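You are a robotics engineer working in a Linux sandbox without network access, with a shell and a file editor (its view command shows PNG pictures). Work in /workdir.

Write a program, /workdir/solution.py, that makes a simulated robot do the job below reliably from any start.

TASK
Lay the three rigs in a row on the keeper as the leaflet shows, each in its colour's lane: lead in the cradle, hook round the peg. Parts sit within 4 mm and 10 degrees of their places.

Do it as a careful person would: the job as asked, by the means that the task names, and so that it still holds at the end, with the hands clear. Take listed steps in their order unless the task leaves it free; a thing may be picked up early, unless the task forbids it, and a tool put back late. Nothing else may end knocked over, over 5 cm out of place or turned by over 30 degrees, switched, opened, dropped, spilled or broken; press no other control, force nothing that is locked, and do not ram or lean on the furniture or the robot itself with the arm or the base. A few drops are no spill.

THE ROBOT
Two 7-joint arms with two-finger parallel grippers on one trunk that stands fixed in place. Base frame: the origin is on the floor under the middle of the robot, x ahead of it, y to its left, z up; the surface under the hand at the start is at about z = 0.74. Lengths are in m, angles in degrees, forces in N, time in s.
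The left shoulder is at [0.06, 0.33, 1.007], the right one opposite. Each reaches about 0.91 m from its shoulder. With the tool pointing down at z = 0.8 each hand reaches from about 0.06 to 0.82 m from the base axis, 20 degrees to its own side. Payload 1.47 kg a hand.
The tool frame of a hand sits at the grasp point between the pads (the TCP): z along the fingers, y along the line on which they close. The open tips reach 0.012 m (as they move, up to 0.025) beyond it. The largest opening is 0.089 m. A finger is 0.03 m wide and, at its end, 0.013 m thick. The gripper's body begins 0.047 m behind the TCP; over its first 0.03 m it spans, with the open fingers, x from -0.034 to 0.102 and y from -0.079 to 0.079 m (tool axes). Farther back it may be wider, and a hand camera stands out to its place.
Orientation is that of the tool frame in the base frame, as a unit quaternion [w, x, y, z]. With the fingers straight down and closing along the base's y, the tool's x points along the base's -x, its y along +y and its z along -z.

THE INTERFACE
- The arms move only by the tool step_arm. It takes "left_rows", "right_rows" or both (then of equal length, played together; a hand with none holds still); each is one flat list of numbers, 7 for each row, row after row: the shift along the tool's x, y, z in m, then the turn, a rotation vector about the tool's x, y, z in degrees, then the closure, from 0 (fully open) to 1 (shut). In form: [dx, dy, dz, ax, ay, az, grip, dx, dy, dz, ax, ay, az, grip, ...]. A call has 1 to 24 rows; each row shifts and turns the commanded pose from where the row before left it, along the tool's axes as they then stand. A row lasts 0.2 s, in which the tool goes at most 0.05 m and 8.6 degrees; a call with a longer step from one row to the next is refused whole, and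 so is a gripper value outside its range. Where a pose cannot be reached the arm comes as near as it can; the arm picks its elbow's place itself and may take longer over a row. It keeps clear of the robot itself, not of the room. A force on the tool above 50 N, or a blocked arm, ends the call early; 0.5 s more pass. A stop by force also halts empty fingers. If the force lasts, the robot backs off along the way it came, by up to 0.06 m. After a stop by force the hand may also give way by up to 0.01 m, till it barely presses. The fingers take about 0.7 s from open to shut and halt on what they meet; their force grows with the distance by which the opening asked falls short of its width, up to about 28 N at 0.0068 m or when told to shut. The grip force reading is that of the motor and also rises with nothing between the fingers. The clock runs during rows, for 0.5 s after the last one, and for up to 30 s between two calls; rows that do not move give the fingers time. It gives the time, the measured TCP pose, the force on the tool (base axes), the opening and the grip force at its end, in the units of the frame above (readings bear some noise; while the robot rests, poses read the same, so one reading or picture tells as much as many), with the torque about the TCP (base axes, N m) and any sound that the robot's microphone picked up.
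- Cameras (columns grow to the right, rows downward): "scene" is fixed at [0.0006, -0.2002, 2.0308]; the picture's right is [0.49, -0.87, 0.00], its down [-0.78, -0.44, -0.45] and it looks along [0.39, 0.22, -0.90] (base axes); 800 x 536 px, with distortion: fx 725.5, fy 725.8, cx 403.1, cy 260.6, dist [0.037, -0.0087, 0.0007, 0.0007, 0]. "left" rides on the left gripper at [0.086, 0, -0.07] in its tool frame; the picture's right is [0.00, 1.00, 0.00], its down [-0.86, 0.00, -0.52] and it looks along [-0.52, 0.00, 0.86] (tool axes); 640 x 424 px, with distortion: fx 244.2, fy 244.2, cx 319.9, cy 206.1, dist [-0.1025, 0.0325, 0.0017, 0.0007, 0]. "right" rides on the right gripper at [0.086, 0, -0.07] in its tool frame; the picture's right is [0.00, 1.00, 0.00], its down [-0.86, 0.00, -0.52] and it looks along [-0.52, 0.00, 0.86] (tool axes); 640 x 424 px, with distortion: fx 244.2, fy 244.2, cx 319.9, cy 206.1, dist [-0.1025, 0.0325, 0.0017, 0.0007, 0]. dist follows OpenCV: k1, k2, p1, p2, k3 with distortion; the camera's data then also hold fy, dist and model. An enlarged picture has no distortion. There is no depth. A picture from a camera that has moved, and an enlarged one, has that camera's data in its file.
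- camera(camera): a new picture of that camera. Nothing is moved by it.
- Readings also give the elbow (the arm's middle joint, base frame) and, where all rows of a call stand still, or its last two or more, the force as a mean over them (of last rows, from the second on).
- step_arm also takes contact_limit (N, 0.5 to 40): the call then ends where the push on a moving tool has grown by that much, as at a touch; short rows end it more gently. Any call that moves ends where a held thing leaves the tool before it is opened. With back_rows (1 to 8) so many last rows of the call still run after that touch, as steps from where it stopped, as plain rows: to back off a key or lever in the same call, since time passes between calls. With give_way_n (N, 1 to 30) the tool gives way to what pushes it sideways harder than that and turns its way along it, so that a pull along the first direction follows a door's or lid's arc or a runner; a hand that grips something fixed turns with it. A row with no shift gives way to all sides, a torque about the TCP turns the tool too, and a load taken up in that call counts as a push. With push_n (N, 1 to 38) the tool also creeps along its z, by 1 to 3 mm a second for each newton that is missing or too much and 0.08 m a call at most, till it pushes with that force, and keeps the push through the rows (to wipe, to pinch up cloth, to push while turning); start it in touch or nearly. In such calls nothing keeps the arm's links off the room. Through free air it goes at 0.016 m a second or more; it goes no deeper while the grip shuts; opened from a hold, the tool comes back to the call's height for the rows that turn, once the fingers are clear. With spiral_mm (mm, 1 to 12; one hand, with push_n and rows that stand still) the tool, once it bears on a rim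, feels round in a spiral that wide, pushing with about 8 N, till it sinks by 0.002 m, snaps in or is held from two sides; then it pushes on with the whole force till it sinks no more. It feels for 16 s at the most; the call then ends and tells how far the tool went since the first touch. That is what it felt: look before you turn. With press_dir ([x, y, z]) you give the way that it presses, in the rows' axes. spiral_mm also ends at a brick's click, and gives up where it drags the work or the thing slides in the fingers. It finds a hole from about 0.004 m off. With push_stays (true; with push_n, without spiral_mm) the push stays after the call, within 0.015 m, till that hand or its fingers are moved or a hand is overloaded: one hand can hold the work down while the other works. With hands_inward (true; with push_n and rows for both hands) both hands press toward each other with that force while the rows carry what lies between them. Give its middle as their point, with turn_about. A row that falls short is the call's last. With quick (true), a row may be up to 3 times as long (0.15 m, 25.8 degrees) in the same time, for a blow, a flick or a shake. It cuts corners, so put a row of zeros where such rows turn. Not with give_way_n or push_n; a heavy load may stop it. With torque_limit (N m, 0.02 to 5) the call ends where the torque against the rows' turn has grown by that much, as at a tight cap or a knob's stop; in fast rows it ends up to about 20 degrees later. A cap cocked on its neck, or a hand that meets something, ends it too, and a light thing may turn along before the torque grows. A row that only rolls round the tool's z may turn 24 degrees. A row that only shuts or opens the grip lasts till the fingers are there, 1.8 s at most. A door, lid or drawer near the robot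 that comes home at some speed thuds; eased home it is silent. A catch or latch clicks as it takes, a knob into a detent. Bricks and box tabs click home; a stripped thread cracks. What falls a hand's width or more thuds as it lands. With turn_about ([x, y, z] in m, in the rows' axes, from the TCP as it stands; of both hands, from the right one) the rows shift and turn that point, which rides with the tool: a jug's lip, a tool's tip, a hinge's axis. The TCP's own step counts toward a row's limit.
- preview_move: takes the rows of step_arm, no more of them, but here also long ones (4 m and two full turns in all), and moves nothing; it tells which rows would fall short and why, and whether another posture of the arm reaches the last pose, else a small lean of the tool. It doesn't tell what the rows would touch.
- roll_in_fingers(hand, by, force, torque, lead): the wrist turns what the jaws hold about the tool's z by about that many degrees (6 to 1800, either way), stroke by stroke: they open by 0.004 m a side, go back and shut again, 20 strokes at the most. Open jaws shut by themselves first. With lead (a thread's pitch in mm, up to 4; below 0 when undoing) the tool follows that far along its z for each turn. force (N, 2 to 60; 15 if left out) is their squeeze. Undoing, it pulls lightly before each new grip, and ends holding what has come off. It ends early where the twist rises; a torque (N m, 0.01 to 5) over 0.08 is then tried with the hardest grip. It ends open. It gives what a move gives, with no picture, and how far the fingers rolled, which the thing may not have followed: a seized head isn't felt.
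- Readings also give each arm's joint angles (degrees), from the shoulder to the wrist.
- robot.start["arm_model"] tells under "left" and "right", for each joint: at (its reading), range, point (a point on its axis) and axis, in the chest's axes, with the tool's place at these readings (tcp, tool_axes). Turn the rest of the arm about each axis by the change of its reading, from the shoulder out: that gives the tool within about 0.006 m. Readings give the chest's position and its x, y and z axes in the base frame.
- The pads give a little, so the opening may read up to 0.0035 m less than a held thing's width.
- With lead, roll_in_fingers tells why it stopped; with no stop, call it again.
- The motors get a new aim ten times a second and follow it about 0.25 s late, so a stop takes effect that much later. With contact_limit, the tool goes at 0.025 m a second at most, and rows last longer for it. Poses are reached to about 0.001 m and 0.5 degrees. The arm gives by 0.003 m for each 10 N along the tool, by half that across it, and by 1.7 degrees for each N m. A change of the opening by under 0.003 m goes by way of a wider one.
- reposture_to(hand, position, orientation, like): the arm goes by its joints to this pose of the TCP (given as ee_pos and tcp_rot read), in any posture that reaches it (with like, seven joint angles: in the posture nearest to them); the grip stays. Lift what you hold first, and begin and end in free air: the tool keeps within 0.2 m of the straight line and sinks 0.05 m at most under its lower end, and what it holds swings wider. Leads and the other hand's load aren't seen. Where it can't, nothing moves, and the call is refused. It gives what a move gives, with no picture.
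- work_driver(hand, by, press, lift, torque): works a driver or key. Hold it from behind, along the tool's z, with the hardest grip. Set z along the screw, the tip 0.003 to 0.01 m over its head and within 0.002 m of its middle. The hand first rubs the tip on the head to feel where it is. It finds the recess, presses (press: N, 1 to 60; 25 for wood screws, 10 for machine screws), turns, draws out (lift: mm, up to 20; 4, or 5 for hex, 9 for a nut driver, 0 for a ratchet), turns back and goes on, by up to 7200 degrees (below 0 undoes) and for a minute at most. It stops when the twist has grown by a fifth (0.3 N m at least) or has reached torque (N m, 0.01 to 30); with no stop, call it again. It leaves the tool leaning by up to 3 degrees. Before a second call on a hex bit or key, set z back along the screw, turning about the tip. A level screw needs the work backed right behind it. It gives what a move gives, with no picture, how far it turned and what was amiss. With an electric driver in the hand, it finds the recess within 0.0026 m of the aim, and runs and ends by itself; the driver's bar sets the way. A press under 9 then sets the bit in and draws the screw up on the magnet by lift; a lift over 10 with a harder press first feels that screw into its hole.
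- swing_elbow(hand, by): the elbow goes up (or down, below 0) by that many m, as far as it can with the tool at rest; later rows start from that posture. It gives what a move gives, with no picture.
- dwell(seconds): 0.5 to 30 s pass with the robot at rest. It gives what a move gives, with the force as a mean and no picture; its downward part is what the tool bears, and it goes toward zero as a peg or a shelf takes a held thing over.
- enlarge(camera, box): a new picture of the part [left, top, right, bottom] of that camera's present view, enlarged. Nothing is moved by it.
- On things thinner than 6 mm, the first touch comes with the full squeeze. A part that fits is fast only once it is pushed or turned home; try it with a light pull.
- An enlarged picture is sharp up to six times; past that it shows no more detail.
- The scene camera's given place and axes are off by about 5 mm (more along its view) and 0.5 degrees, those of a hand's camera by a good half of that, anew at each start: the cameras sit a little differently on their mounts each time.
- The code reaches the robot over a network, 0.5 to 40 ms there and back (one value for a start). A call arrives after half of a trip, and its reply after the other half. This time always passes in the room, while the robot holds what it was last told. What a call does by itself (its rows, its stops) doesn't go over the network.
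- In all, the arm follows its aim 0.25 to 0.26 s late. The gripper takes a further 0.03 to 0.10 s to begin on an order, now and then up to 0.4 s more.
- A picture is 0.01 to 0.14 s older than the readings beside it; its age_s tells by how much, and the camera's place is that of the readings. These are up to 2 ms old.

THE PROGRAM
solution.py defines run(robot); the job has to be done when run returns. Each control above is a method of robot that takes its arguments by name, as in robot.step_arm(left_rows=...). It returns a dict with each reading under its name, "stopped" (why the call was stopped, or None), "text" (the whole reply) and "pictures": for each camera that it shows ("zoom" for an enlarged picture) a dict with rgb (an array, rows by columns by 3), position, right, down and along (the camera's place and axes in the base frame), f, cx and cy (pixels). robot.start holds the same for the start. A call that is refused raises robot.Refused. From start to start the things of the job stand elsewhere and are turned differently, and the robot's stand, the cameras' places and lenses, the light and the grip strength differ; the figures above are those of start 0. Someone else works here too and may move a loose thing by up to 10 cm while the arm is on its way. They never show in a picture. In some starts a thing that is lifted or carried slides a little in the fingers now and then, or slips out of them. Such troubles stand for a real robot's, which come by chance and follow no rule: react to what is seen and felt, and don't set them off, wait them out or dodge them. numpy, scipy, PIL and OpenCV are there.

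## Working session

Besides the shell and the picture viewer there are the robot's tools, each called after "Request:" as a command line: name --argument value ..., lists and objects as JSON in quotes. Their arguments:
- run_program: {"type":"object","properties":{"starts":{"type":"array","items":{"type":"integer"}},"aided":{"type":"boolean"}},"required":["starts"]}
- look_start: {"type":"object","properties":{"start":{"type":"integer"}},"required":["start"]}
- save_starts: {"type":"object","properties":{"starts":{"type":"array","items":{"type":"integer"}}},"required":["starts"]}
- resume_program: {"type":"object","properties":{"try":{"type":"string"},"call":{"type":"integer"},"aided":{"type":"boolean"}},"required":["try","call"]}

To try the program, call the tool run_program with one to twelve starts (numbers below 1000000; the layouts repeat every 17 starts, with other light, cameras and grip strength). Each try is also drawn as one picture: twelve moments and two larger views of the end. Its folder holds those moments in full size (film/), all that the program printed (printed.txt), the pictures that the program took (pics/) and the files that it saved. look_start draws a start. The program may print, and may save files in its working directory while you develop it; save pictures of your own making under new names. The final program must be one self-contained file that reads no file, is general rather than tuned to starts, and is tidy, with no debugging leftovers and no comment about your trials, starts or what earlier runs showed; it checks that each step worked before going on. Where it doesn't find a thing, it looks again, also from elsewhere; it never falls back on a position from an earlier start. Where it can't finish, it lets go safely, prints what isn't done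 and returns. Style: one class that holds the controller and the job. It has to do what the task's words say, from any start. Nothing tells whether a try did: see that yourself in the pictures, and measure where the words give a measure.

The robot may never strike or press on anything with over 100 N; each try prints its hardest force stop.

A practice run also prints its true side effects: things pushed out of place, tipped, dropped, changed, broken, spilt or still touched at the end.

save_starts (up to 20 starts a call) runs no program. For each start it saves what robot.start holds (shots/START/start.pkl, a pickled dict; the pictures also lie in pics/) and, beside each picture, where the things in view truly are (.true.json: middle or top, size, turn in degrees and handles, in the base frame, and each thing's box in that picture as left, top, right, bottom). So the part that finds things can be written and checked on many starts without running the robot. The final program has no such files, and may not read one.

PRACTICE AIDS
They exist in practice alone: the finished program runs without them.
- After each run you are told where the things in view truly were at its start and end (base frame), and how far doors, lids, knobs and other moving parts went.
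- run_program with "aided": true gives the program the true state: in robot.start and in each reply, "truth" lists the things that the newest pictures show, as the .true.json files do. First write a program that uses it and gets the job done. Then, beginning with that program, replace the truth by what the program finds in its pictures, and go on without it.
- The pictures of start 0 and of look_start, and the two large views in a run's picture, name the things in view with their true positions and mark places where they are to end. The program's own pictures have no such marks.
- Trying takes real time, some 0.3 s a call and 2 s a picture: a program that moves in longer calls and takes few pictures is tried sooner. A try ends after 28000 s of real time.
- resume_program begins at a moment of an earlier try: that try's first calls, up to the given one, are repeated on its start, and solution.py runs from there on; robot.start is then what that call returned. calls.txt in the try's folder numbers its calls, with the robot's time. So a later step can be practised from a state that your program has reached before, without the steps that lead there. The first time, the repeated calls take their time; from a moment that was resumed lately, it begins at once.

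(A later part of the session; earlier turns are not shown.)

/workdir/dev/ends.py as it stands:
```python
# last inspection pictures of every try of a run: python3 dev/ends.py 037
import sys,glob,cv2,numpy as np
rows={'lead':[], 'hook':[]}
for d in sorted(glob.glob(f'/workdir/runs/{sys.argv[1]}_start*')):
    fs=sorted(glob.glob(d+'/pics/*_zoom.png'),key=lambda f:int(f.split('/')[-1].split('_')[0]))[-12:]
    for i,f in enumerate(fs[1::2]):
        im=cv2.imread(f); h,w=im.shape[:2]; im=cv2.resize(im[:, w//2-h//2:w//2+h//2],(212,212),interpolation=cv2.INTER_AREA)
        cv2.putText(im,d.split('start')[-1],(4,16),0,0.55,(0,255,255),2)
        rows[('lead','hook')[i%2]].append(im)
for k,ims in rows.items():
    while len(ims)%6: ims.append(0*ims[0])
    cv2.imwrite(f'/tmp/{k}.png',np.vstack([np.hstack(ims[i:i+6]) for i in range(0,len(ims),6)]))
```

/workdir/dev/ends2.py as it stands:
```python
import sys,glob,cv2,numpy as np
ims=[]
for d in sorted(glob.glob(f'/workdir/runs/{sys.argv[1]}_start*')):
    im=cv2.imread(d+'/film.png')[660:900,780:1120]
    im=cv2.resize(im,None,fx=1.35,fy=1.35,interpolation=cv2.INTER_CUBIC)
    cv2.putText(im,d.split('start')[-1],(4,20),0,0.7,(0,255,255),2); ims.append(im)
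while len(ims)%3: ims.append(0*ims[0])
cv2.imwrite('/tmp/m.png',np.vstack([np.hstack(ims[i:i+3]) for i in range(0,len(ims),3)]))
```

Request:
run_program --starts '[241,219,8,226,228,227]' --aided true

```text
start 241: the program ran to its end; ended at 996 s after 584 calls; force stops 0; side effects: none; picture: runs/047_start241/film.png
truly, at the start (base frame, m): red beaded hook middle [0.622, 0.248, 0.753], turned -145.0 degrees; red lead weight middle [0.668, 0.096, 0.748], turned -60.0 degrees; yellow beaded hook middle [0.328, 0.077, 0.745], turned -132.0 degrees; yellow lead weight middle [0.467, 0.038, 0.757], turned 24.0 degrees; blue beaded hook middle [0.392, 0.073, 0.754], turned -169.0 degrees; blue lead weight middle [0.407, 0.037, 0.758], turned 93.0 degrees; rig keeper middle [0.46, -0.28, 0.753], turned -90.0 degrees; blue rig braid middle [0.421, 0.071, 0.751]; rig parts board middle [0.506, 0.083, 0.747], turned -95.0 degrees; red rig braid middle [0.628, 0.176, 0.75]; yellow rig braid middle [0.375, 0.064, 0.748]
truly, at the end (base frame, m): red beaded hook middle [0.622, 0.248, 0.753], turned -145.0 degrees; red lead weight middle [0.668, 0.096, 0.748], turned -60.0 degrees; yellow beaded hook middle [0.328, 0.077, 0.745], turned -132.0 degrees; yellow lead weight middle [0.467, 0.038, 0.757], turned 24.0 degrees; blue beaded hook middle [0.392, 0.073, 0.754], turned -169.0 degrees; blue lead weight middle [0.407, 0.037, 0.758], turned 93.0 degrees

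start 219: the program ran to its end; ended at 995 s after 576 calls; force stops 0; side effects: none; picture: runs/047_start219/film.png
truly, at the start (base frame, m): red beaded hook middle [0.676, 0.145, 0.745], turned -180.0 degrees; red lead weight middle [0.65, 0.019, 0.757], turned -20.0 degrees; yellow beaded hook middle [0.31, 0.218, 0.745], turned 73.0 degrees; yellow lead weight middle [0.345, 0.064, 0.749], turned -163.0 degrees; blue beaded hook middle [0.426, 0.276, 0.75], turned -58.0 degrees; blue lead weight middle [0.342, 0.144, 0.748], turned 92.0 degrees; blue rig braid middle [0.416, 0.162, 0.75]; yellow rig braid middle [0.347, 0.149, 0.741]; rig keeper middle [0.46, -0.28, 0.753], turned -90.0 degrees; rig parts board middle [0.505, 0.115, 0.747], turned -85.0 degrees; red rig braid middle [0.601, 0.088, 0.75]; rig leaflet middle [0.798, -0.19, 0.873], turned -91.0 degrees
truly, at the end (base frame, m): red beaded hook middle [0.676, 0.145, 0.745], turned -180.0 degrees; red lead weight middle [0.65, 0.019, 0.757], turned -20.0 degrees; yellow beaded hook middle [0.31, 0.218, 0.745], turned 73.0 degrees; yellow lead weight middle [0.345, 0.064, 0.749], turned -163.0 degrees; blue beaded hook middle [0.426, 0.276, 0.75], turned -58.0 degrees; blue lead weight middle [0.342, 0.144, 0.748], turned 92.0 degrees

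start 8: the program ran to its end; ended at 993 s after 571 calls; force stops 0; side effects: none; picture: runs/047_start8/film.png
truly, at the start (base frame, m): red beaded hook middle [0.467, 0.138, 0.754], turned 157.0 degrees; red lead weight middle [0.547, 0.087, 0.757], turned -61.0 degrees; yellow beaded hook middle [0.632, 0.215, 0.745], turned 125.0 degrees; yellow lead weight middle [0.479, 0.2, 0.757], turned -168.0 degrees; blue beaded hook middle [0.385, 0.203, 0.754], turned 77.0 degrees; blue lead weight middle [0.449, 0.069, 0.757], turned 4.0 degrees; yellow rig braid middle [0.565, 0.216, 0.748]; blue rig braid middle [0.423, 0.15, 0.75]; red rig braid middle [0.501, 0.112, 0.75]; rig parts board middle [0.47, 0.101, 0.747], turned -83.0 degrees; rig keeper middle [0.46, -0.28, 0.753], turned -90.0 degrees
truly, at the end (base frame, m): red beaded hook middle [0.467, 0.138, 0.754], turned 157.0 degrees; red lead weight middle [0.547, 0.087, 0.757], turned -61.0 degrees; yellow beaded hook middle [0.632, 0.215, 0.745], turned 125.0 degrees; yellow lead weight middle [0.479, 0.2, 0.757], turned -168.0 degrees; blue beaded hook middle [0.385, 0.203, 0.754], turned 77.0 degrees; blue lead weight middle [0.449, 0.069, 0.757], turned 4.0 degrees

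start 226: the program ran to its end; ended at 1018 s after 579 calls; force stops 0; side effects: none; picture: runs/047_start226/film.png
truly, at the start (base frame, m): red beaded hook middle [0.378, 0.147, 0.754], turned 139.0 degrees; red lead weight middle [0.451, 0.034, 0.757], turned 177.0 degrees; yellow beaded hook middle [0.349, 0.243, 0.745], turned 1.0 degrees; yellow lead weight middle [0.526, 0.133, 0.748], turned -119.0 degrees; blue beaded hook middle [0.287, 0.153, 0.754], turned 73.0 degrees; blue lead weight middle [0.354, 0.017, 0.758], turned 129.0 degrees; yellow rig braid middle [0.466, 0.207, 0.743]; red rig braid middle [0.409, 0.095, 0.75]; rig parts board middle [0.339, 0.065, 0.747], turned -89.0 degrees; rig leaflet middle [0.722, -0.116, 0.873], turned -98.0 degrees; blue rig braid middle [0.334, 0.088, 0.75]; rig keeper middle [0.36, -0.33, 0.753], turned -90.0 degrees
truly, at the end (base frame, m): red beaded hook middle [0.378, 0.147, 0.754], turned 139.0 degrees; red lead weight middle [0.451, 0.034, 0.757], turned 177.0 degrees; yellow beaded hook middle [0.349, 0.243, 0.745], turned 1.0 degrees; yellow lead weight middle [0.526, 0.133, 0.748], turned -119.0 degrees; blue beaded hook middle [0.287, 0.153, 0.754], turned 73.0 degrees; blue lead weight middle [0.354, 0.017, 0.758], turned 129.0 degrees

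start 228: the program ran to its end; ended at 965 s after 567 calls; force stops 0; side effects: none; picture: runs/047_start228/film.png
truly, at the start (base frame, m): red beaded hook middle [0.541, 0.171, 0.754], turned -140.0 degrees; red lead weight middle [0.596, 0.085, 0.757], turned -20.0 degrees; yellow beaded hook middle [0.342, 0.203, 0.745], turned 134.0 degrees; yellow lead weight middle [0.439, 0.095, 0.757], turned -145.0 degrees; blue beaded hook middle [0.464, 0.178, 0.754], turned -36.0 degrees; blue lead weight middle [0.46, 0.04, 0.757], turned -151.0 degrees; yellow rig braid middle [0.385, 0.159, 0.745]; blue rig braid middle [0.51, 0.097, 0.75]; red rig braid middle [0.558, 0.11, 0.75]; rig parts board middle [0.539, 0.097, 0.747], turned -91.0 degrees; rig keeper middle [0.51, -0.28, 0.753], turned -90.0 degrees
truly, at the end (base frame, m): red beaded hook middle [0.541, 0.171, 0.754], turned -140.0 degrees; red lead weight middle [0.596, 0.085, 0.757], turned -20.0 degrees; yellow beaded hook middle [0.342, 0.203, 0.745], turned 134.0 degrees; yellow lead weight middle [0.439, 0.095, 0.757], turned -145.0 degrees; blue beaded hook middle [0.464, 0.178, 0.754], turned -36.0 degrees; blue lead weight middle [0.46, 0.04, 0.757], turned -151.0 degrees

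start 227: the program ran to its end; ended at 983 s after 581 calls; force stops 0; side effects: none; picture: runs/047_start227/film.png
truly, at the start (base frame, m): red beaded hook middle [0.601, 0.01, 0.745], turned 146.0 degrees; red lead weight middle [0.559, 0.136, 0.748], turned 29.0 degrees; yellow beaded hook middle [0.269, 0.207, 0.756], turned -86.0 degrees; yellow lead weight middle [0.285, 0.093, 0.758], turned 11.0 degrees; blue beaded hook middle [0.385, 0.104, 0.754], turned 151.0 degrees; blue lead weight middle [0.306, 0.041, 0.757], turned -64.0 degrees; blue rig braid middle [0.36, 0.078, 0.75]; rig parts board middle [0.357, 0.096, 0.747], turned -93.0 degrees; red rig braid middle [0.565, 0.074, 0.741]; yellow rig braid middle [0.273, 0.109, 0.75]; rig keeper middle [0.36, -0.28, 0.753], turned -90.0 degrees; rig leaflet middle [0.747, -0.111, 0.873], turned -95.0 degrees
truly, at the end (base frame, m): red beaded hook middle [0.604, 0.008, 0.745], turned 118.0 degrees; red lead weight middle [0.559, 0.136, 0.748], turned 29.0 degrees; yellow beaded hook middle [0.269, 0.207, 0.756], turned -86.0 degrees; yellow lead weight middle [0.285, 0.093, 0.758], turned 11.0 degrees; blue beaded hook middle [0.385, 0.104, 0.754], turned 151.0 degrees; blue lead weight middle [0.306, 0.041, 0.757], turned -64.0 degrees
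```

```bash
cd /workdir; cp dev/final_b.py solution.py; python3 - <<'E'
import glob,re,numpy as np
for f in sorted(glob.glob('runs/047_*/log.txt')):
    L=[l.split() for l in open(f)]
    for lim in ('166','145'):
        R=[l for l in L if l[0]==lim]
        j3=np.array([[float(x) for x in l[6].split('..')] for l in R]); j7=[float(l[8]) for l in R]; cr=[float(l[10]) for l in R]
        print(f.split('/')[1],lim,len(R),'J3',j3.min(),j3.max(),'J7',min(j7),'cr',max(cr),'n>25:',(j3[:,1]>25).sum(),[' '.join(l[11:]) for l in R if l[11]!='[]'])
E
awk '{split($7,a,"\\.\\."); if (a[2]>25) print FILENAME,$0}' runs/047_*/log.txt
```

```text
047_start219 166 16 J3 -20.0 6.0 J7 -170.0 cr 0.054 n>25: 0 []
047_start219 145 16 J3 -22.0 5.0 J7 -151.0 cr 0.054 n>25: 0 []
047_start226 166 16 J3 -2.0 9.0 J7 -166.0 cr 0.003 n>25: 0 []
047_start226 145 16 J3 -4.0 12.0 J7 -148.0 cr 0.003 n>25: 0 []
047_start227 166 16 J3 -14.0 29.0 J7 -170.0 cr 0.039 n>25: 6 []
047_start227 145 16 J3 -15.0 30.0 J7 -151.0 cr 0.04 n>25: 5 []
047_start228 166 16 J3 -17.0 11.0 J7 -170.0 cr 0.045 n>25: 0 []
047_start228 145 16 J3 -18.0 7.0 J7 -152.0 cr 0.044 n>25: 0 []
047_start241 166 16 J3 -20.0 9.0 J7 -170.0 cr 0.053 n>25: 0 []
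047_start241 145 16 J3 -21.0 7.0 J7 -151.0 cr 0.053 n>25: 0 []
047_start8 166 16 J3 -20.0 2.0 J7 -170.0 cr 0.053 n>25: 0 []
047_start8 145 16 J3 -21.0 1.0 J7 -151.0 cr 0.053 n>25: 0 []
runs/047_start227/log.txt 166 0.156 0.085 83 83 J3 3..28 J7 -160 cr 0.035 []
runs/047_start227/log.txt 145 0.156 0.085 83 83 J3 -1..27 J7 -148 cr 0.037 []
runs/047_start227/log.txt 166 0.172 0.070 68 68 J3 -2..26 J7 -146 cr 0.034 []
runs/047_start227/log.txt 166 0.153 0.085 68 68 J3 -1..29 J7 -144 cr 0.035 []
runs/047_start227/log.txt 145 0.153 0.085 68 68 J3 1..30 J7 -143 cr 0.035 []
runs/047_start227/log.txt 166 0.158 0.112 83 83 J3 -1..28 J7 -156 cr 0.030 []
runs/047_start227/log.txt 145 0.158 0.112 83 83 J3 -2..27 J7 -148 cr 0.031 []
runs/047_start227/log.txt 166 0.158 0.066 81 81 J3 -1..26 J7 -159 cr 0.038 []
runs/047_start227/log.txt 145 0.158 0.066 81 81 J3 2..27 J7 -147 cr 0.038 []
runs/047_start227/log.txt 166 0.158 0.118 93 93 J3 8..26 J7 -164 cr 0.027 []
runs/047_start227/log.txt 145 0.158 0.118 93 93 J3 7..28 J7 -144 cr 0.028 []
```

```bash
cd /workdir; printf 'def run(robot):\n    print(robot.start["clock"], robot.start["stopped"])\n' > solution.py; tail -2 runs/044_start241/calls.txt; wc -l runs/043_start219/calls.txt; head -3 runs/043_start219/calls.txt
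```

```text
1080 1497.5 s reposture_to
1081 1498.8 s reposture_to
509 runs/043_start219/calls.txt
1 3.4 s reposture_to
2 4.9 s reposture_to
3 6.2 s reposture_to
```

Request:
resume_program --try "044_start241" --call 1081 --aided true

```text
start 241: the program ran to its end; ended at 1504 s after 0 calls; force stops 0; side effects: none; picture: runs/048_start241/film.png
truly, at the start (base frame, m): red beaded hook middle [0.622, 0.248, 0.753], turned -145.0 degrees; red lead weight middle [0.668, 0.096, 0.748], turned -60.0 degrees; yellow beaded hook middle [0.328, 0.077, 0.745], turned -132.0 degrees; yellow lead weight middle [0.467, 0.038, 0.757], turned 24.0 degrees; blue beaded hook middle [0.392, 0.073, 0.754], turned -169.0 degrees; blue lead weight middle [0.407, 0.037, 0.758], turned 93.0 degrees; rig keeper middle [0.46, -0.28, 0.753], turned -90.0 degrees; blue rig braid middle [0.421, 0.071, 0.751]; rig parts board middle [0.506, 0.083, 0.747], turned -95.0 degrees; red rig braid middle [0.628, 0.176, 0.75]; yellow rig braid middle [0.375, 0.064, 0.748]
truly, at the end (base frame, m): red beaded hook middle [0.604, 0.299, 0.745], turned 1.0 degrees; red lead weight middle [0.668, 0.096, 0.748], turned -60.0 degrees; yellow beaded hook middle [0.328, 0.077, 0.745], turned -132.0 degrees; yellow lead weight middle [0.467, 0.038, 0.757], turned 24.0 degrees; blue beaded hook middle [0.395, 0.055, 0.757], turned -149.0 degrees; blue lead weight middle [0.43, -0.008, 0.757], turned 90.0 degrees
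1504.0 None
```

```bash
cd /workdir; cp dev/final_b.py solution.py
```

```text
(no output)
```

```bash
cd /workdir; cmp solution.py runs/044_start224/solution.py && cmp solution.py runs/042_start212/solution.py && echo "same build as runs 042 and 044"; for s in 229 230 232 233 234 235 236 237 238 239; do ls -d runs/*_start$s shots/$s 2>/dev/null; done
```

```text
same build as runs 042 and 044
```

Request:
run_program --starts '[229,230,232,233,234,235,236,237,238,239]'

```text
start 229: the program ran to its end; ended at 961 s after 688 calls; force stops 0; side effects: none; picture: runs/049_start229/film.png
truly, at the start (base frame, m): red beaded hook middle [0.467, 0.138, 0.754], turned 157.0 degrees; red lead weight middle [0.547, 0.087, 0.757], turned -61.0 degrees; yellow beaded hook middle [0.632, 0.215, 0.745], turned 125.0 degrees; yellow lead weight middle [0.479, 0.2, 0.757], turned -168.0 degrees; blue beaded hook middle [0.385, 0.203, 0.754], turned 77.0 degrees; blue lead weight middle [0.449, 0.069, 0.757], turned 4.0 degrees; rig parts board middle [0.47, 0.101, 0.747], turned -83.0 degrees; red rig braid middle [0.501, 0.112, 0.75]; blue rig braid middle [0.423, 0.15, 0.75]; yellow rig braid middle [0.565, 0.216, 0.748]; rig keeper middle [0.46, -0.28, 0.753], turned -90.0 degrees; rig leaflet middle [0.842, -0.146, 0.873], turned -96.0 degrees
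truly, at the end (base frame, m): red beaded hook middle [0.408, -0.164, 0.759], turned -89.0 degrees; red lead weight middle [0.398, -0.397, 0.76], turned -90.0 degrees; yellow beaded hook middle [0.463, -0.165, 0.759], turned -89.0 degrees; yellow lead weight middle [0.453, -0.396, 0.76], turned -90.0 degrees; blue beaded hook middle [0.518, -0.164, 0.759], turned -90.0 degrees; blue lead weight middle [0.509, -0.397, 0.76], turned -91.0 degrees

start 230: the program ran to its end; ended at 863 s after 620 calls; force stops 0; side effects: none; picture: runs/049_start230/film.png
truly, at the start (base frame, m): red beaded hook middle [0.527, 0.147, 0.754], turned 140.0 degrees; red lead weight middle [0.601, 0.034, 0.757], turned 166.0 degrees; yellow beaded hook middle [0.413, 0.154, 0.745], turned -108.0 degrees; yellow lead weight middle [0.395, 0.012, 0.748], turned 139.0 degrees; blue beaded hook middle [0.57, 0.263, 0.745], turned -77.0 degrees; blue lead weight middle [0.607, 0.132, 0.757], turned 180.0 degrees; yellow rig braid middle [0.423, 0.062, 0.745]; blue rig braid middle [0.574, 0.149, 0.75]; rig parts board middle [0.579, 0.045, 0.747], turned -94.0 degrees; red rig braid middle [0.558, 0.093, 0.75]; rig keeper middle [0.51, -0.33, 0.753], turned -90.0 degrees
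truly, at the end (base frame, m): red beaded hook middle [0.458, -0.214, 0.759], turned -90.0 degrees; red lead weight middle [0.448, -0.447, 0.76], turned -92.0 degrees; yellow beaded hook middle [0.513, -0.214, 0.759], turned -90.0 degrees; yellow lead weight middle [0.503, -0.447, 0.76], turned -90.0 degrees; blue beaded hook middle [0.568, -0.214, 0.759], turned -90.0 degrees; blue lead weight middle [0.559, -0.447, 0.76], turned -90.0 degrees

start 232: the program ran to its end; ended at 1097 s after 771 calls; force stops 0; side effects: none; picture: runs/049_start232/film.png
truly, at the start (base frame, m): red beaded hook middle [0.567, 0.1, 0.753], turned -155.0 degrees; red lead weight middle [0.479, -0.116, 0.757], turned -43.0 degrees; yellow beaded hook middle [0.25, 0.07, 0.75], turned 86.0 degrees; yellow lead weight middle [0.287, -0.074, 0.757], turned 174.0 degrees; blue beaded hook middle [0.289, 0.038, 0.754], turned 140.0 degrees; blue lead weight middle [0.352, 0.016, 0.757], turned 92.0 degrees; red rig braid middle [0.497, -0.004, 0.751]; rig parts board middle [0.401, 0.018, 0.747], turned -88.0 degrees; yellow rig braid middle [0.298, 0.017, 0.75]; blue rig braid middle [0.327, 0.046, 0.75]; rig keeper middle [0.36, -0.33, 0.753], turned -90.0 degrees; rig leaflet middle [0.716, -0.256, 0.873], turned -93.0 degrees
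truly, at the end (base frame, m): red beaded hook middle [0.308, -0.214, 0.759], turned -89.0 degrees; red lead weight middle [0.297, -0.447, 0.76], turned -90.0 degrees; yellow beaded hook middle [0.363, -0.214, 0.759], turned -90.0 degrees; yellow lead weight middle [0.353, -0.447, 0.76], turned -90.0 degrees; blue beaded hook middle [0.418, -0.214, 0.759], turned -89.0 degrees; blue lead weight middle [0.408, -0.447, 0.76], turned -90.0 degrees

start 233: the program ran to its end; ended at 1013 s after 736 calls; force stops 0; side effects: none; picture: runs/049_start233/film.png
truly, at the start (base frame, m): red beaded hook middle [0.562, -0.046, 0.75], turned -146.0 degrees; red lead weight middle [0.418, -0.006, 0.757], turned -41.0 degrees; yellow beaded hook middle [0.377, 0.189, 0.754], turned 96.0 degrees; yellow lead weight middle [0.422, 0.039, 0.757], turned -164.0 degrees; blue beaded hook middle [0.36, 0.166, 0.754], turned -72.0 degrees; blue lead weight middle [0.355, 0.038, 0.757], turned 14.0 degrees; rig keeper middle [0.41, -0.28, 0.753], turned -90.0 degrees; yellow rig braid middle [0.401, 0.132, 0.75]; rig parts board middle [0.425, 0.117, 0.747], turned -93.0 degrees; red rig braid middle [0.486, 0.005, 0.75]; blue rig braid middle [0.342, 0.082, 0.754]; rig leaflet middle [0.772, -0.124, 0.873], turned -80.0 degrees
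truly, at the end (base frame, m): red beaded hook middle [0.358, -0.165, 0.759], turned -90.0 degrees; red lead weight middle [0.348, -0.398, 0.76], turned -89.0 degrees; yellow beaded hook middle [0.413, -0.164, 0.759], turned -90.0 degrees; yellow lead weight middle [0.403, -0.397, 0.76], turned -92.0 degrees; blue beaded hook middle [0.468, -0.164, 0.759], turned -90.0 degrees; blue lead weight middle [0.459, -0.397, 0.76], turned -90.0 degrees

start 234: the program ran to its end; ended at 987 s after 693 calls; force stops 0; side effects: none; picture: runs/049_start234/film.png
truly, at the start (base frame, m): red beaded hook middle [0.61, 0.207, 0.756], turned -67.0 degrees; red lead weight middle [0.6, 0.086, 0.758], turned -127.0 degrees; yellow beaded hook middle [0.496, 0.135, 0.756], turned 17.0 degrees; yellow lead weight middle [0.415, -0.034, 0.757], turned 159.0 degrees; blue beaded hook middle [0.461, 0.17, 0.754], turned -57.0 degrees; blue lead weight middle [0.499, 0.068, 0.757], turned 8.0 degrees; rig keeper middle [0.51, -0.28, 0.753], turned -90.0 degrees; yellow rig braid middle [0.48, 0.048, 0.751]; blue rig braid middle [0.506, 0.09, 0.751]; rig parts board middle [0.509, 0.092, 0.747], turned -88.0 degrees
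truly, at the end (base frame, m): red beaded hook middle [0.458, -0.164, 0.759], turned -90.0 degrees; red lead weight middle [0.448, -0.398, 0.76], turned -90.0 degrees; yellow beaded hook middle [0.513, -0.164, 0.759], turned -89.0 degrees; yellow lead weight middle [0.503, -0.398, 0.76], turned -90.0 degrees; blue beaded hook middle [0.568, -0.164, 0.759], turned -90.0 degrees; blue lead weight middle [0.557, -0.398, 0.76], turned -90.0 degrees

start 235: the program ran to its end; ended at 1504 s after 1072 calls; force stops 0; side effects: none; picture: runs/049_start235/film.png
truly, at the start (base frame, m): red beaded hook middle [0.77, -0.038, 0.745], turned -97.0 degrees; red lead weight middle [0.706, -0.073, 0.757], turned 99.0 degrees; yellow beaded hook middle [0.546, 0.086, 0.754], turned 20.0 degrees; yellow lead weight middle [0.462, -0.081, 0.757], turned -85.0 degrees; blue beaded hook middle [0.502, 0.235, 0.745], turned -58.0 degrees; blue lead weight middle [0.399, 0.141, 0.748], turned -107.0 degrees; blue rig braid middle [0.459, 0.175, 0.744]; yellow rig braid middle [0.511, 0.026, 0.753]; rig keeper middle [0.56, -0.33, 0.753], turned -90.0 degrees; rig parts board middle [0.576, 0.021, 0.747], turned -89.0 degrees; red rig braid middle [0.707, -0.055, 0.748]
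truly, at the end (base frame, m): red beaded hook middle [0.508, -0.214, 0.759], turned -89.0 degrees; red lead weight middle [0.498, -0.448, 0.76], turned -89.0 degrees; yellow beaded hook middle [0.563, -0.214, 0.759], turned -90.0 degrees; yellow lead weight middle [0.553, -0.447, 0.76], turned -90.0 degrees; blue beaded hook middle [0.618, -0.214, 0.759], turned -90.0 degrees; blue lead weight middle [0.608, -0.447, 0.76], turned -90.0 degrees
A part has slipped from the fingers.

start 236: the program ran to its end; ended at 1070 s after 748 calls; force stops 0; side effects: none; picture: runs/049_start236/film.png
truly, at the start (base frame, m): red beaded hook middle [0.676, 0.145, 0.745], turned -180.0 degrees; red lead weight middle [0.65, 0.019, 0.757], turned -20.0 degrees; yellow beaded hook middle [0.31, 0.218, 0.745], turned 73.0 degrees; yellow lead weight middle [0.345, 0.064, 0.749], turned -163.0 degrees; blue beaded hook middle [0.426, 0.276, 0.75], turned -58.0 degrees; blue lead weight middle [0.342, 0.144, 0.748], turned 92.0 degrees; blue rig braid middle [0.416, 0.162, 0.75]; yellow rig braid middle [0.347, 0.149, 0.741]; rig parts board middle [0.505, 0.115, 0.747], turned -85.0 degrees; rig keeper middle [0.46, -0.28, 0.753], turned -90.0 degrees; red rig braid middle [0.601, 0.088, 0.75]; rig leaflet middle [0.798, -0.19, 0.873], turned -91.0 degrees
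truly, at the end (base frame, m): red beaded hook middle [0.408, -0.164, 0.759], turned -90.0 degrees; red lead weight middle [0.398, -0.396, 0.76], turned -89.0 degrees; yellow beaded hook middle [0.463, -0.164, 0.759], turned -90.0 degrees; yellow lead weight middle [0.454, -0.396, 0.76], turned -90.0 degrees; blue beaded hook middle [0.518, -0.164, 0.759], turned -91.0 degrees; blue lead weight middle [0.508, -0.397, 0.76], turned -90.0 degrees

start 237: the program ran to its end; ended at 712 s after 526 calls; force stops 0; side effects: none; picture: runs/049_start237/film.png
truly, at the start (base frame, m): red beaded hook middle [0.381, 0.148, 0.754], turned 153.0 degrees; red lead weight middle [0.448, 0.037, 0.757], turned -93.0 degrees; yellow beaded hook middle [0.398, 0.21, 0.75], turned 120.0 degrees; yellow lead weight middle [0.503, 0.062, 0.753], turned -27.0 degrees; blue beaded hook middle [0.261, 0.09, 0.754], turned 121.0 degrees; blue lead weight middle [0.31, -0.012, 0.757], turned 156.0 degrees; rig parts board middle [0.351, 0.023, 0.747], turned -91.0 degrees; yellow rig braid middle [0.428, 0.153, 0.748]; red rig braid middle [0.396, 0.094, 0.75]; blue rig braid middle [0.314, 0.066, 0.75]; rig keeper middle [0.36, -0.33, 0.753], turned -90.0 degrees; rig leaflet middle [0.731, -0.232, 0.873], turned -99.0 degrees
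truly, at the end (base frame, m): red beaded hook middle [0.308, -0.215, 0.759], turned -89.0 degrees; red lead weight middle [0.298, -0.447, 0.76], turned -90.0 degrees; yellow beaded hook middle [0.363, -0.214, 0.759], turned -90.0 degrees; yellow lead weight middle [0.353, -0.447, 0.76], turned -91.0 degrees; blue beaded hook middle [0.418, -0.214, 0.759], turned -90.0 degrees; blue lead weight middle [0.409, -0.447, 0.76], turned -90.0 degrees

start 238: the program ran to its end; ended at 1011 s after 726 calls; force stops 0; side effects: none; picture: runs/049_start238/film.png
truly, at the start (base frame, m): red beaded hook middle [0.518, 0.141, 0.754], turned 152.0 degrees; red lead weight middle [0.601, 0.083, 0.757], turned 146.0 degrees; yellow beaded hook middle [0.383, 0.306, 0.745], turned 51.0 degrees; yellow lead weight middle [0.532, 0.302, 0.748], turned 0.0 degrees; blue beaded hook middle [0.408, 0.132, 0.754], turned 141.0 degrees; blue lead weight middle [0.456, 0.036, 0.757], turned 64.0 degrees; yellow rig braid middle [0.472, 0.315, 0.741]; blue rig braid middle [0.45, 0.097, 0.75]; red rig braid middle [0.557, 0.108, 0.75]; rig keeper middle [0.51, -0.28, 0.753], turned -90.0 degrees; rig parts board middle [0.52, 0.075, 0.747], turned -90.0 degrees; rig leaflet middle [0.801, -0.089, 0.873], turned -85.0 degrees
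truly, at the end (base frame, m): red beaded hook middle [0.458, -0.164, 0.759], turned -90.0 degrees; red lead weight middle [0.447, -0.397, 0.76], turned -90.0 degrees; yellow beaded hook middle [0.513, -0.164, 0.759], turned -90.0 degrees; yellow lead weight middle [0.503, -0.397, 0.76], turned -93.0 degrees; blue beaded hook middle [0.568, -0.164, 0.759], turned -90.0 degrees; blue lead weight middle [0.558, -0.397, 0.76], turned -91.0 degrees

start 239: the program ran to its end; ended at 1035 s after 767 calls; force stops 0; side effects: none; picture: runs/049_start239/film.png
truly, at the start (base frame, m): red beaded hook middle [0.485, 0.247, 0.745], turned -15.0 degrees; red lead weight middle [0.713, 0.177, 0.748], turned -44.0 degrees; yellow beaded hook middle [0.352, 0.096, 0.755], turned -16.0 degrees; yellow lead weight middle [0.558, 0.215, 0.749], turned 16.0 degrees; blue beaded hook middle [0.5, -0.087, 0.754], turned 24.0 degrees; blue lead weight middle [0.362, -0.012, 0.748], turned -128.0 degrees; yellow rig braid middle [0.46, 0.15, 0.749]; rig parts board middle [0.52, 0.025, 0.747], turned -90.0 degrees; blue rig braid middle [0.461, -0.031, 0.75]; red rig braid middle [0.608, 0.215, 0.742]; rig keeper middle [0.51, -0.33, 0.753], turned -90.0 degrees
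truly, at the end (base frame, m): red beaded hook middle [0.458, -0.214, 0.759], turned -89.0 degrees; red lead weight middle [0.448, -0.447, 0.76], turned -90.0 degrees; yellow beaded hook middle [0.513, -0.214, 0.759], turned -90.0 degrees; yellow lead weight middle [0.503, -0.446, 0.76], turned -90.0 degrees; blue beaded hook middle [0.568, -0.214, 0.759], turned -89.0 degrees; blue lead weight middle [0.559, -0.447, 0.76], turned -90.0 degrees
```

```bash
cd /workdir; python3 dev/ends.py 049; python3 dev/ends2.py 049; cmp solution.py runs/049_start229/solution.py && echo same; for r in 042 044 049; do echo $r slips $(cat runs/${r}_*/printed.txt | grep -c slipped) in $(grep -l slipped runs/${r}_*/printed.txt | wc -l) tries, other lines: $(cat runs/${r}_*/printed.txt | grep -v slipped | grep -c .); done; grep -n "open(\|pickle\|truth\|imwrite" solution.py
```

```text
same
042 slips 6 in 3 tries, other lines: 0
044 slips 9 in 4 tries, other lines: 0
049 slips 1 in 1 tries, other lines: 0
```

View /tmp/hook.png

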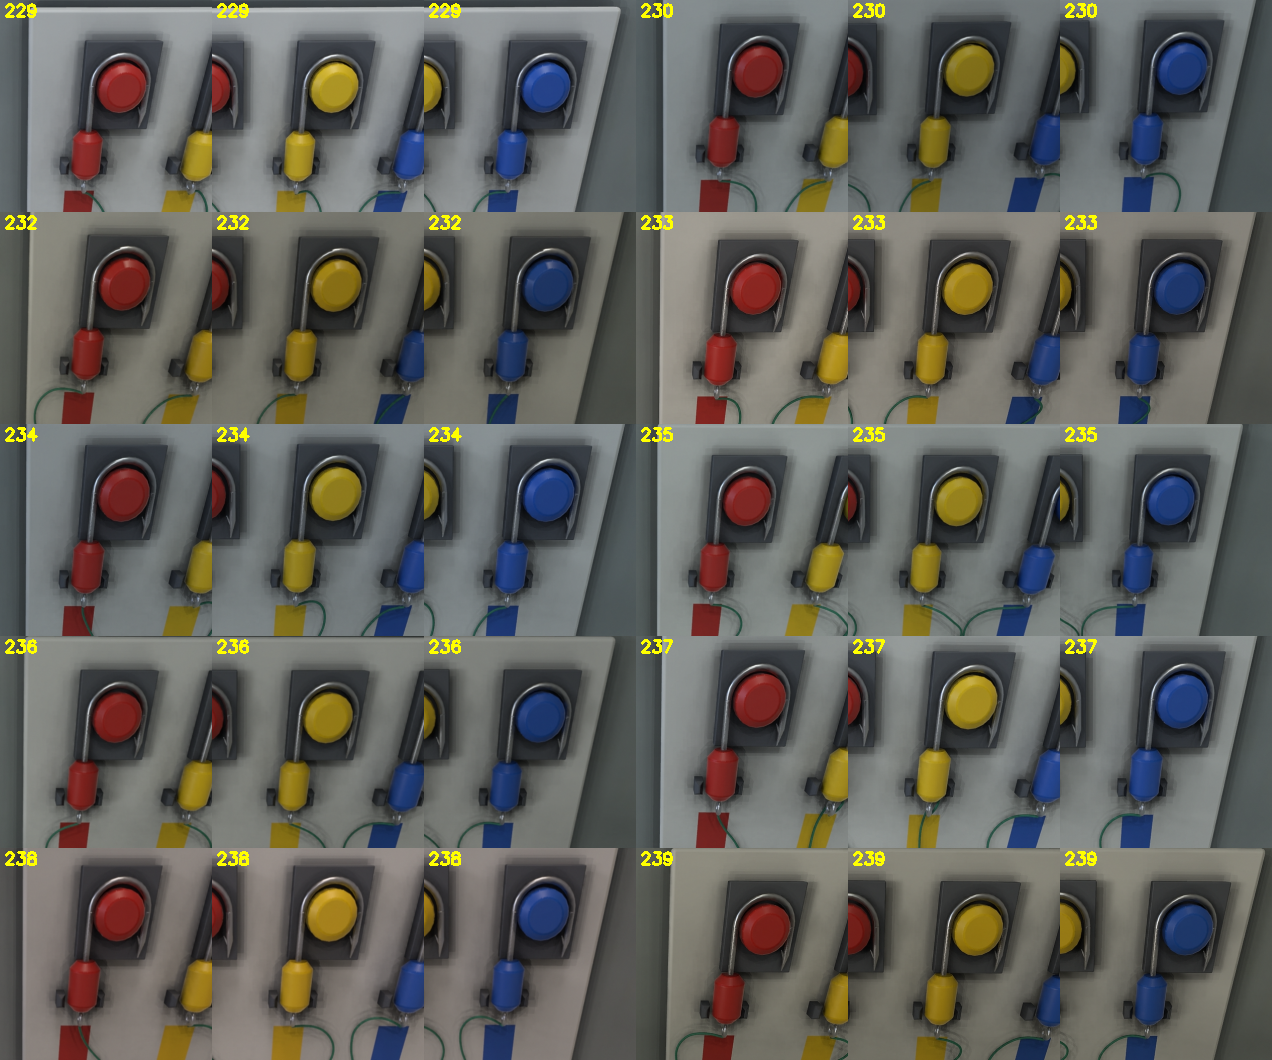

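View /tmp/lead.png

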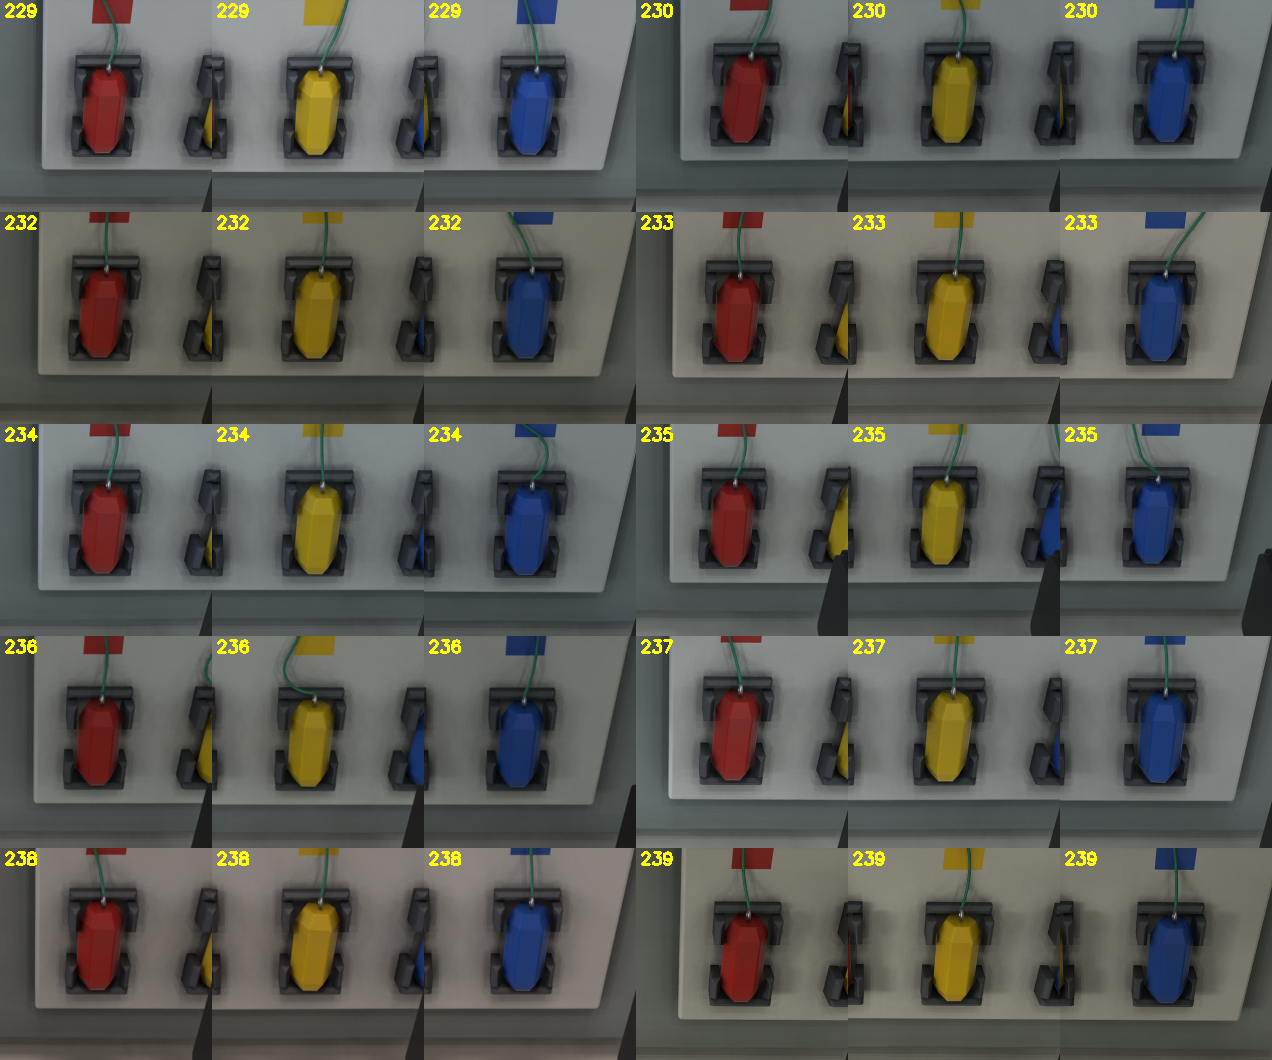

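View /tmp/m.png

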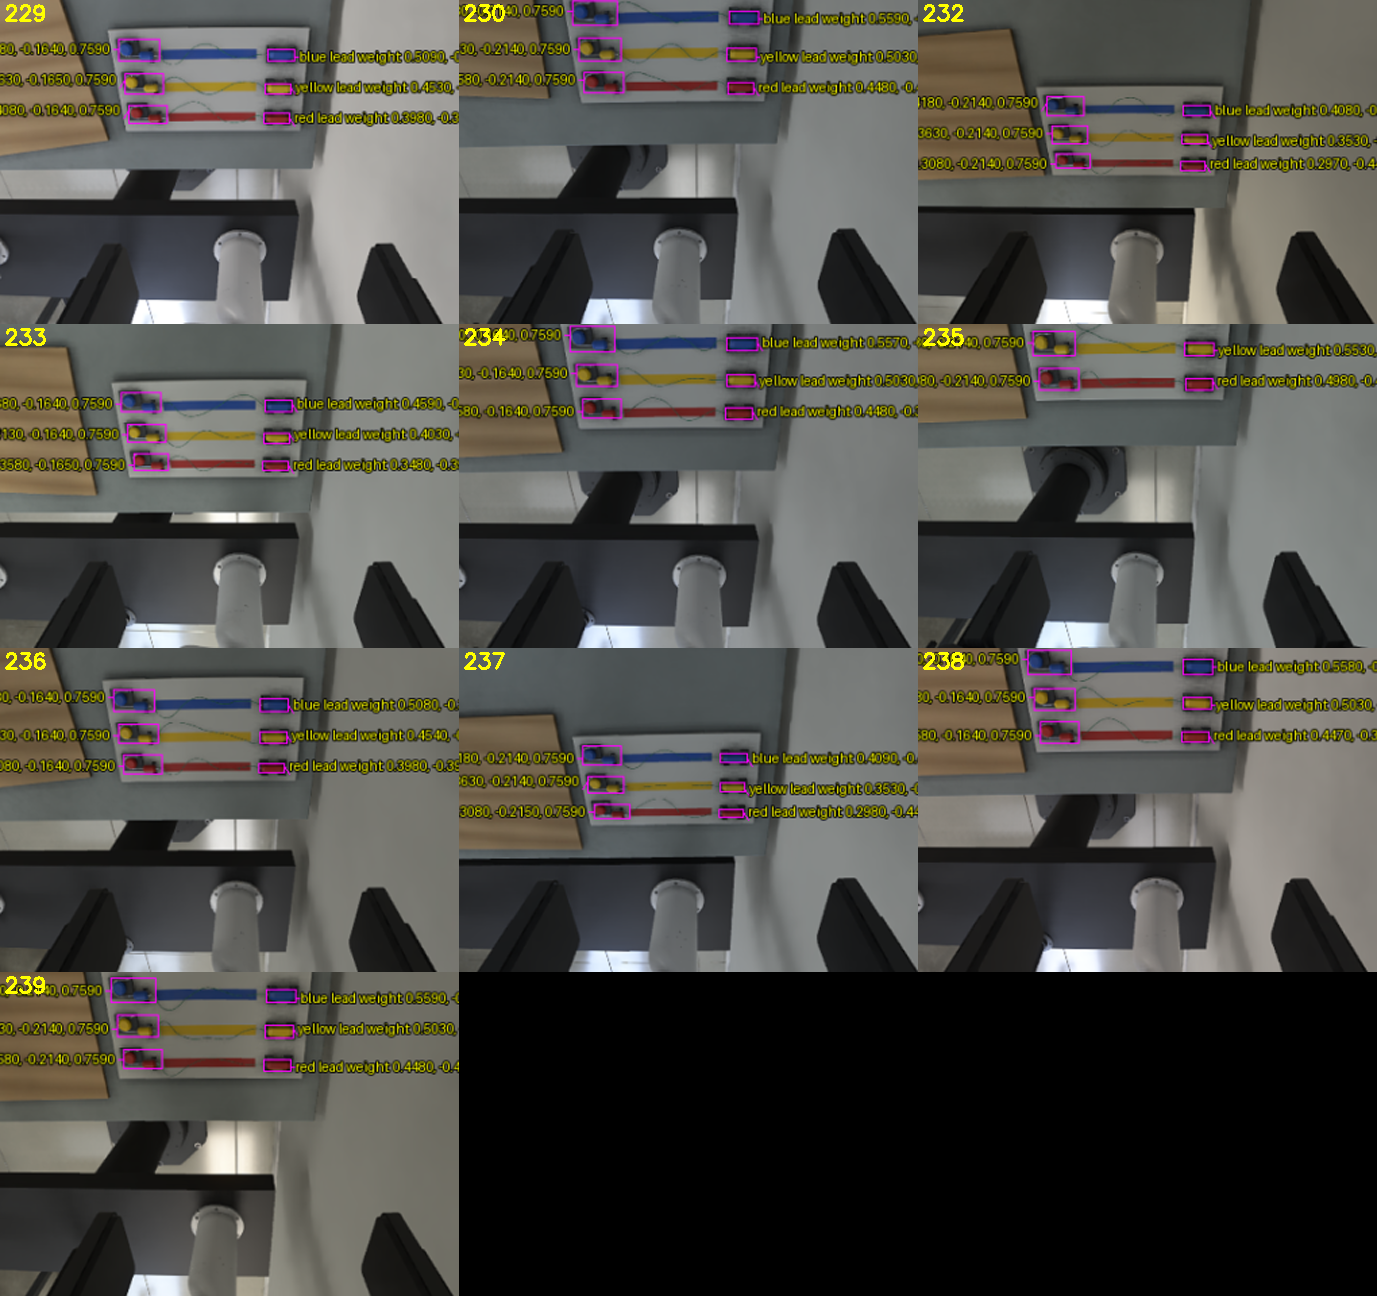

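```bash
cd /workdir; python3 - <<'E'
import cv2,numpy as np,glob
fs=sorted(glob.glob('runs/049_start235/pics/*_zoom.png'),key=lambda s:int(s.split('/')[-1].split('_')[0]))
a=[cv2.imread(f) for f in (fs[-6],fs[-2])]
a=[cv2.resize(x,(800,530)) for x in a]
film=cv2.imread('runs/049_start235/film.png'); c=film[600:780,820:1080]
c=cv2.resize(c,None,fx=1600/260*0.6,fy=1600/260*0.6,interpolation=cv2.INTER_CUBIC)
c=cv2.copyMakeBorder(c,0,0,0,1600-c.shape[1],cv2.BORDER_CONSTANT)
cv2.imwrite('/tmp/a.png',np.clip(np.vstack([np.hstack(a),c])*1.4,0,255).astype(np.uint8))
E
```

```text
(no output)
```

View /tmp/a.png

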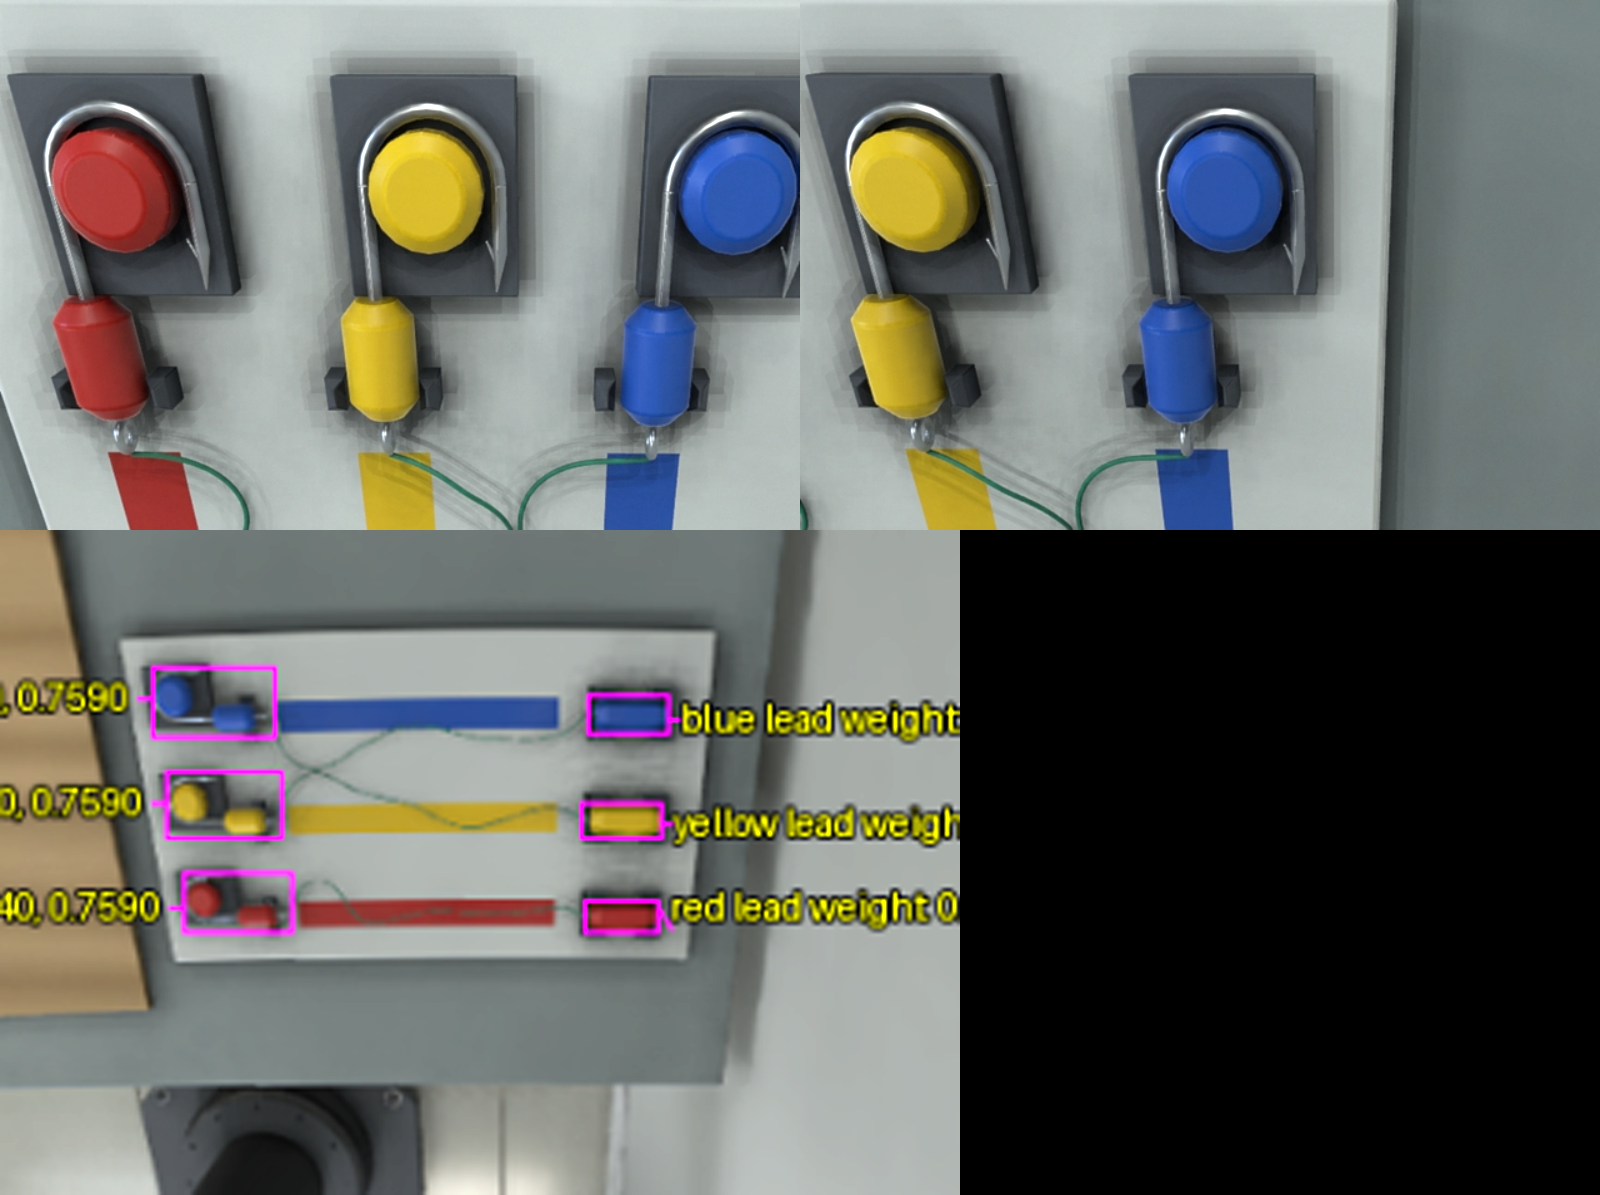

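```bash
cd /workdir; ls *.png dev/*.png /tmp/*leaf* 2>/dev/null | head; ls runs | head -12; for d in runs/00[0-3]*; do echo $d $(ls $d/pics | grep -c png) $(ls $d | tr '\n' ' '); done | head -12
```

```text
002_start1
003_start1
004_start4
005_start0
005_start1
005_start2
005_start3
005_start4
005_start5
005_start6
005_start7
005_start8
runs/002_start1 1 pics
runs/003_start1 0 calls.txt cradle.pkl cradle.png cradlez.pkl cradlez.png film.png hook.pkl hook.png hookz.pkl hookz.png keeper.pkl keeper.png lead.pkl lead.png leadz.pkl leadz.png leaf.pkl leaf.png leafs.pkl leafs.png leafz.pkl leafz.png peg.pkl peg.png pegz.pkl pegz.png printed.txt solution.pyls: cannot access 'runs/003_start1/pics': No such file or directory
```

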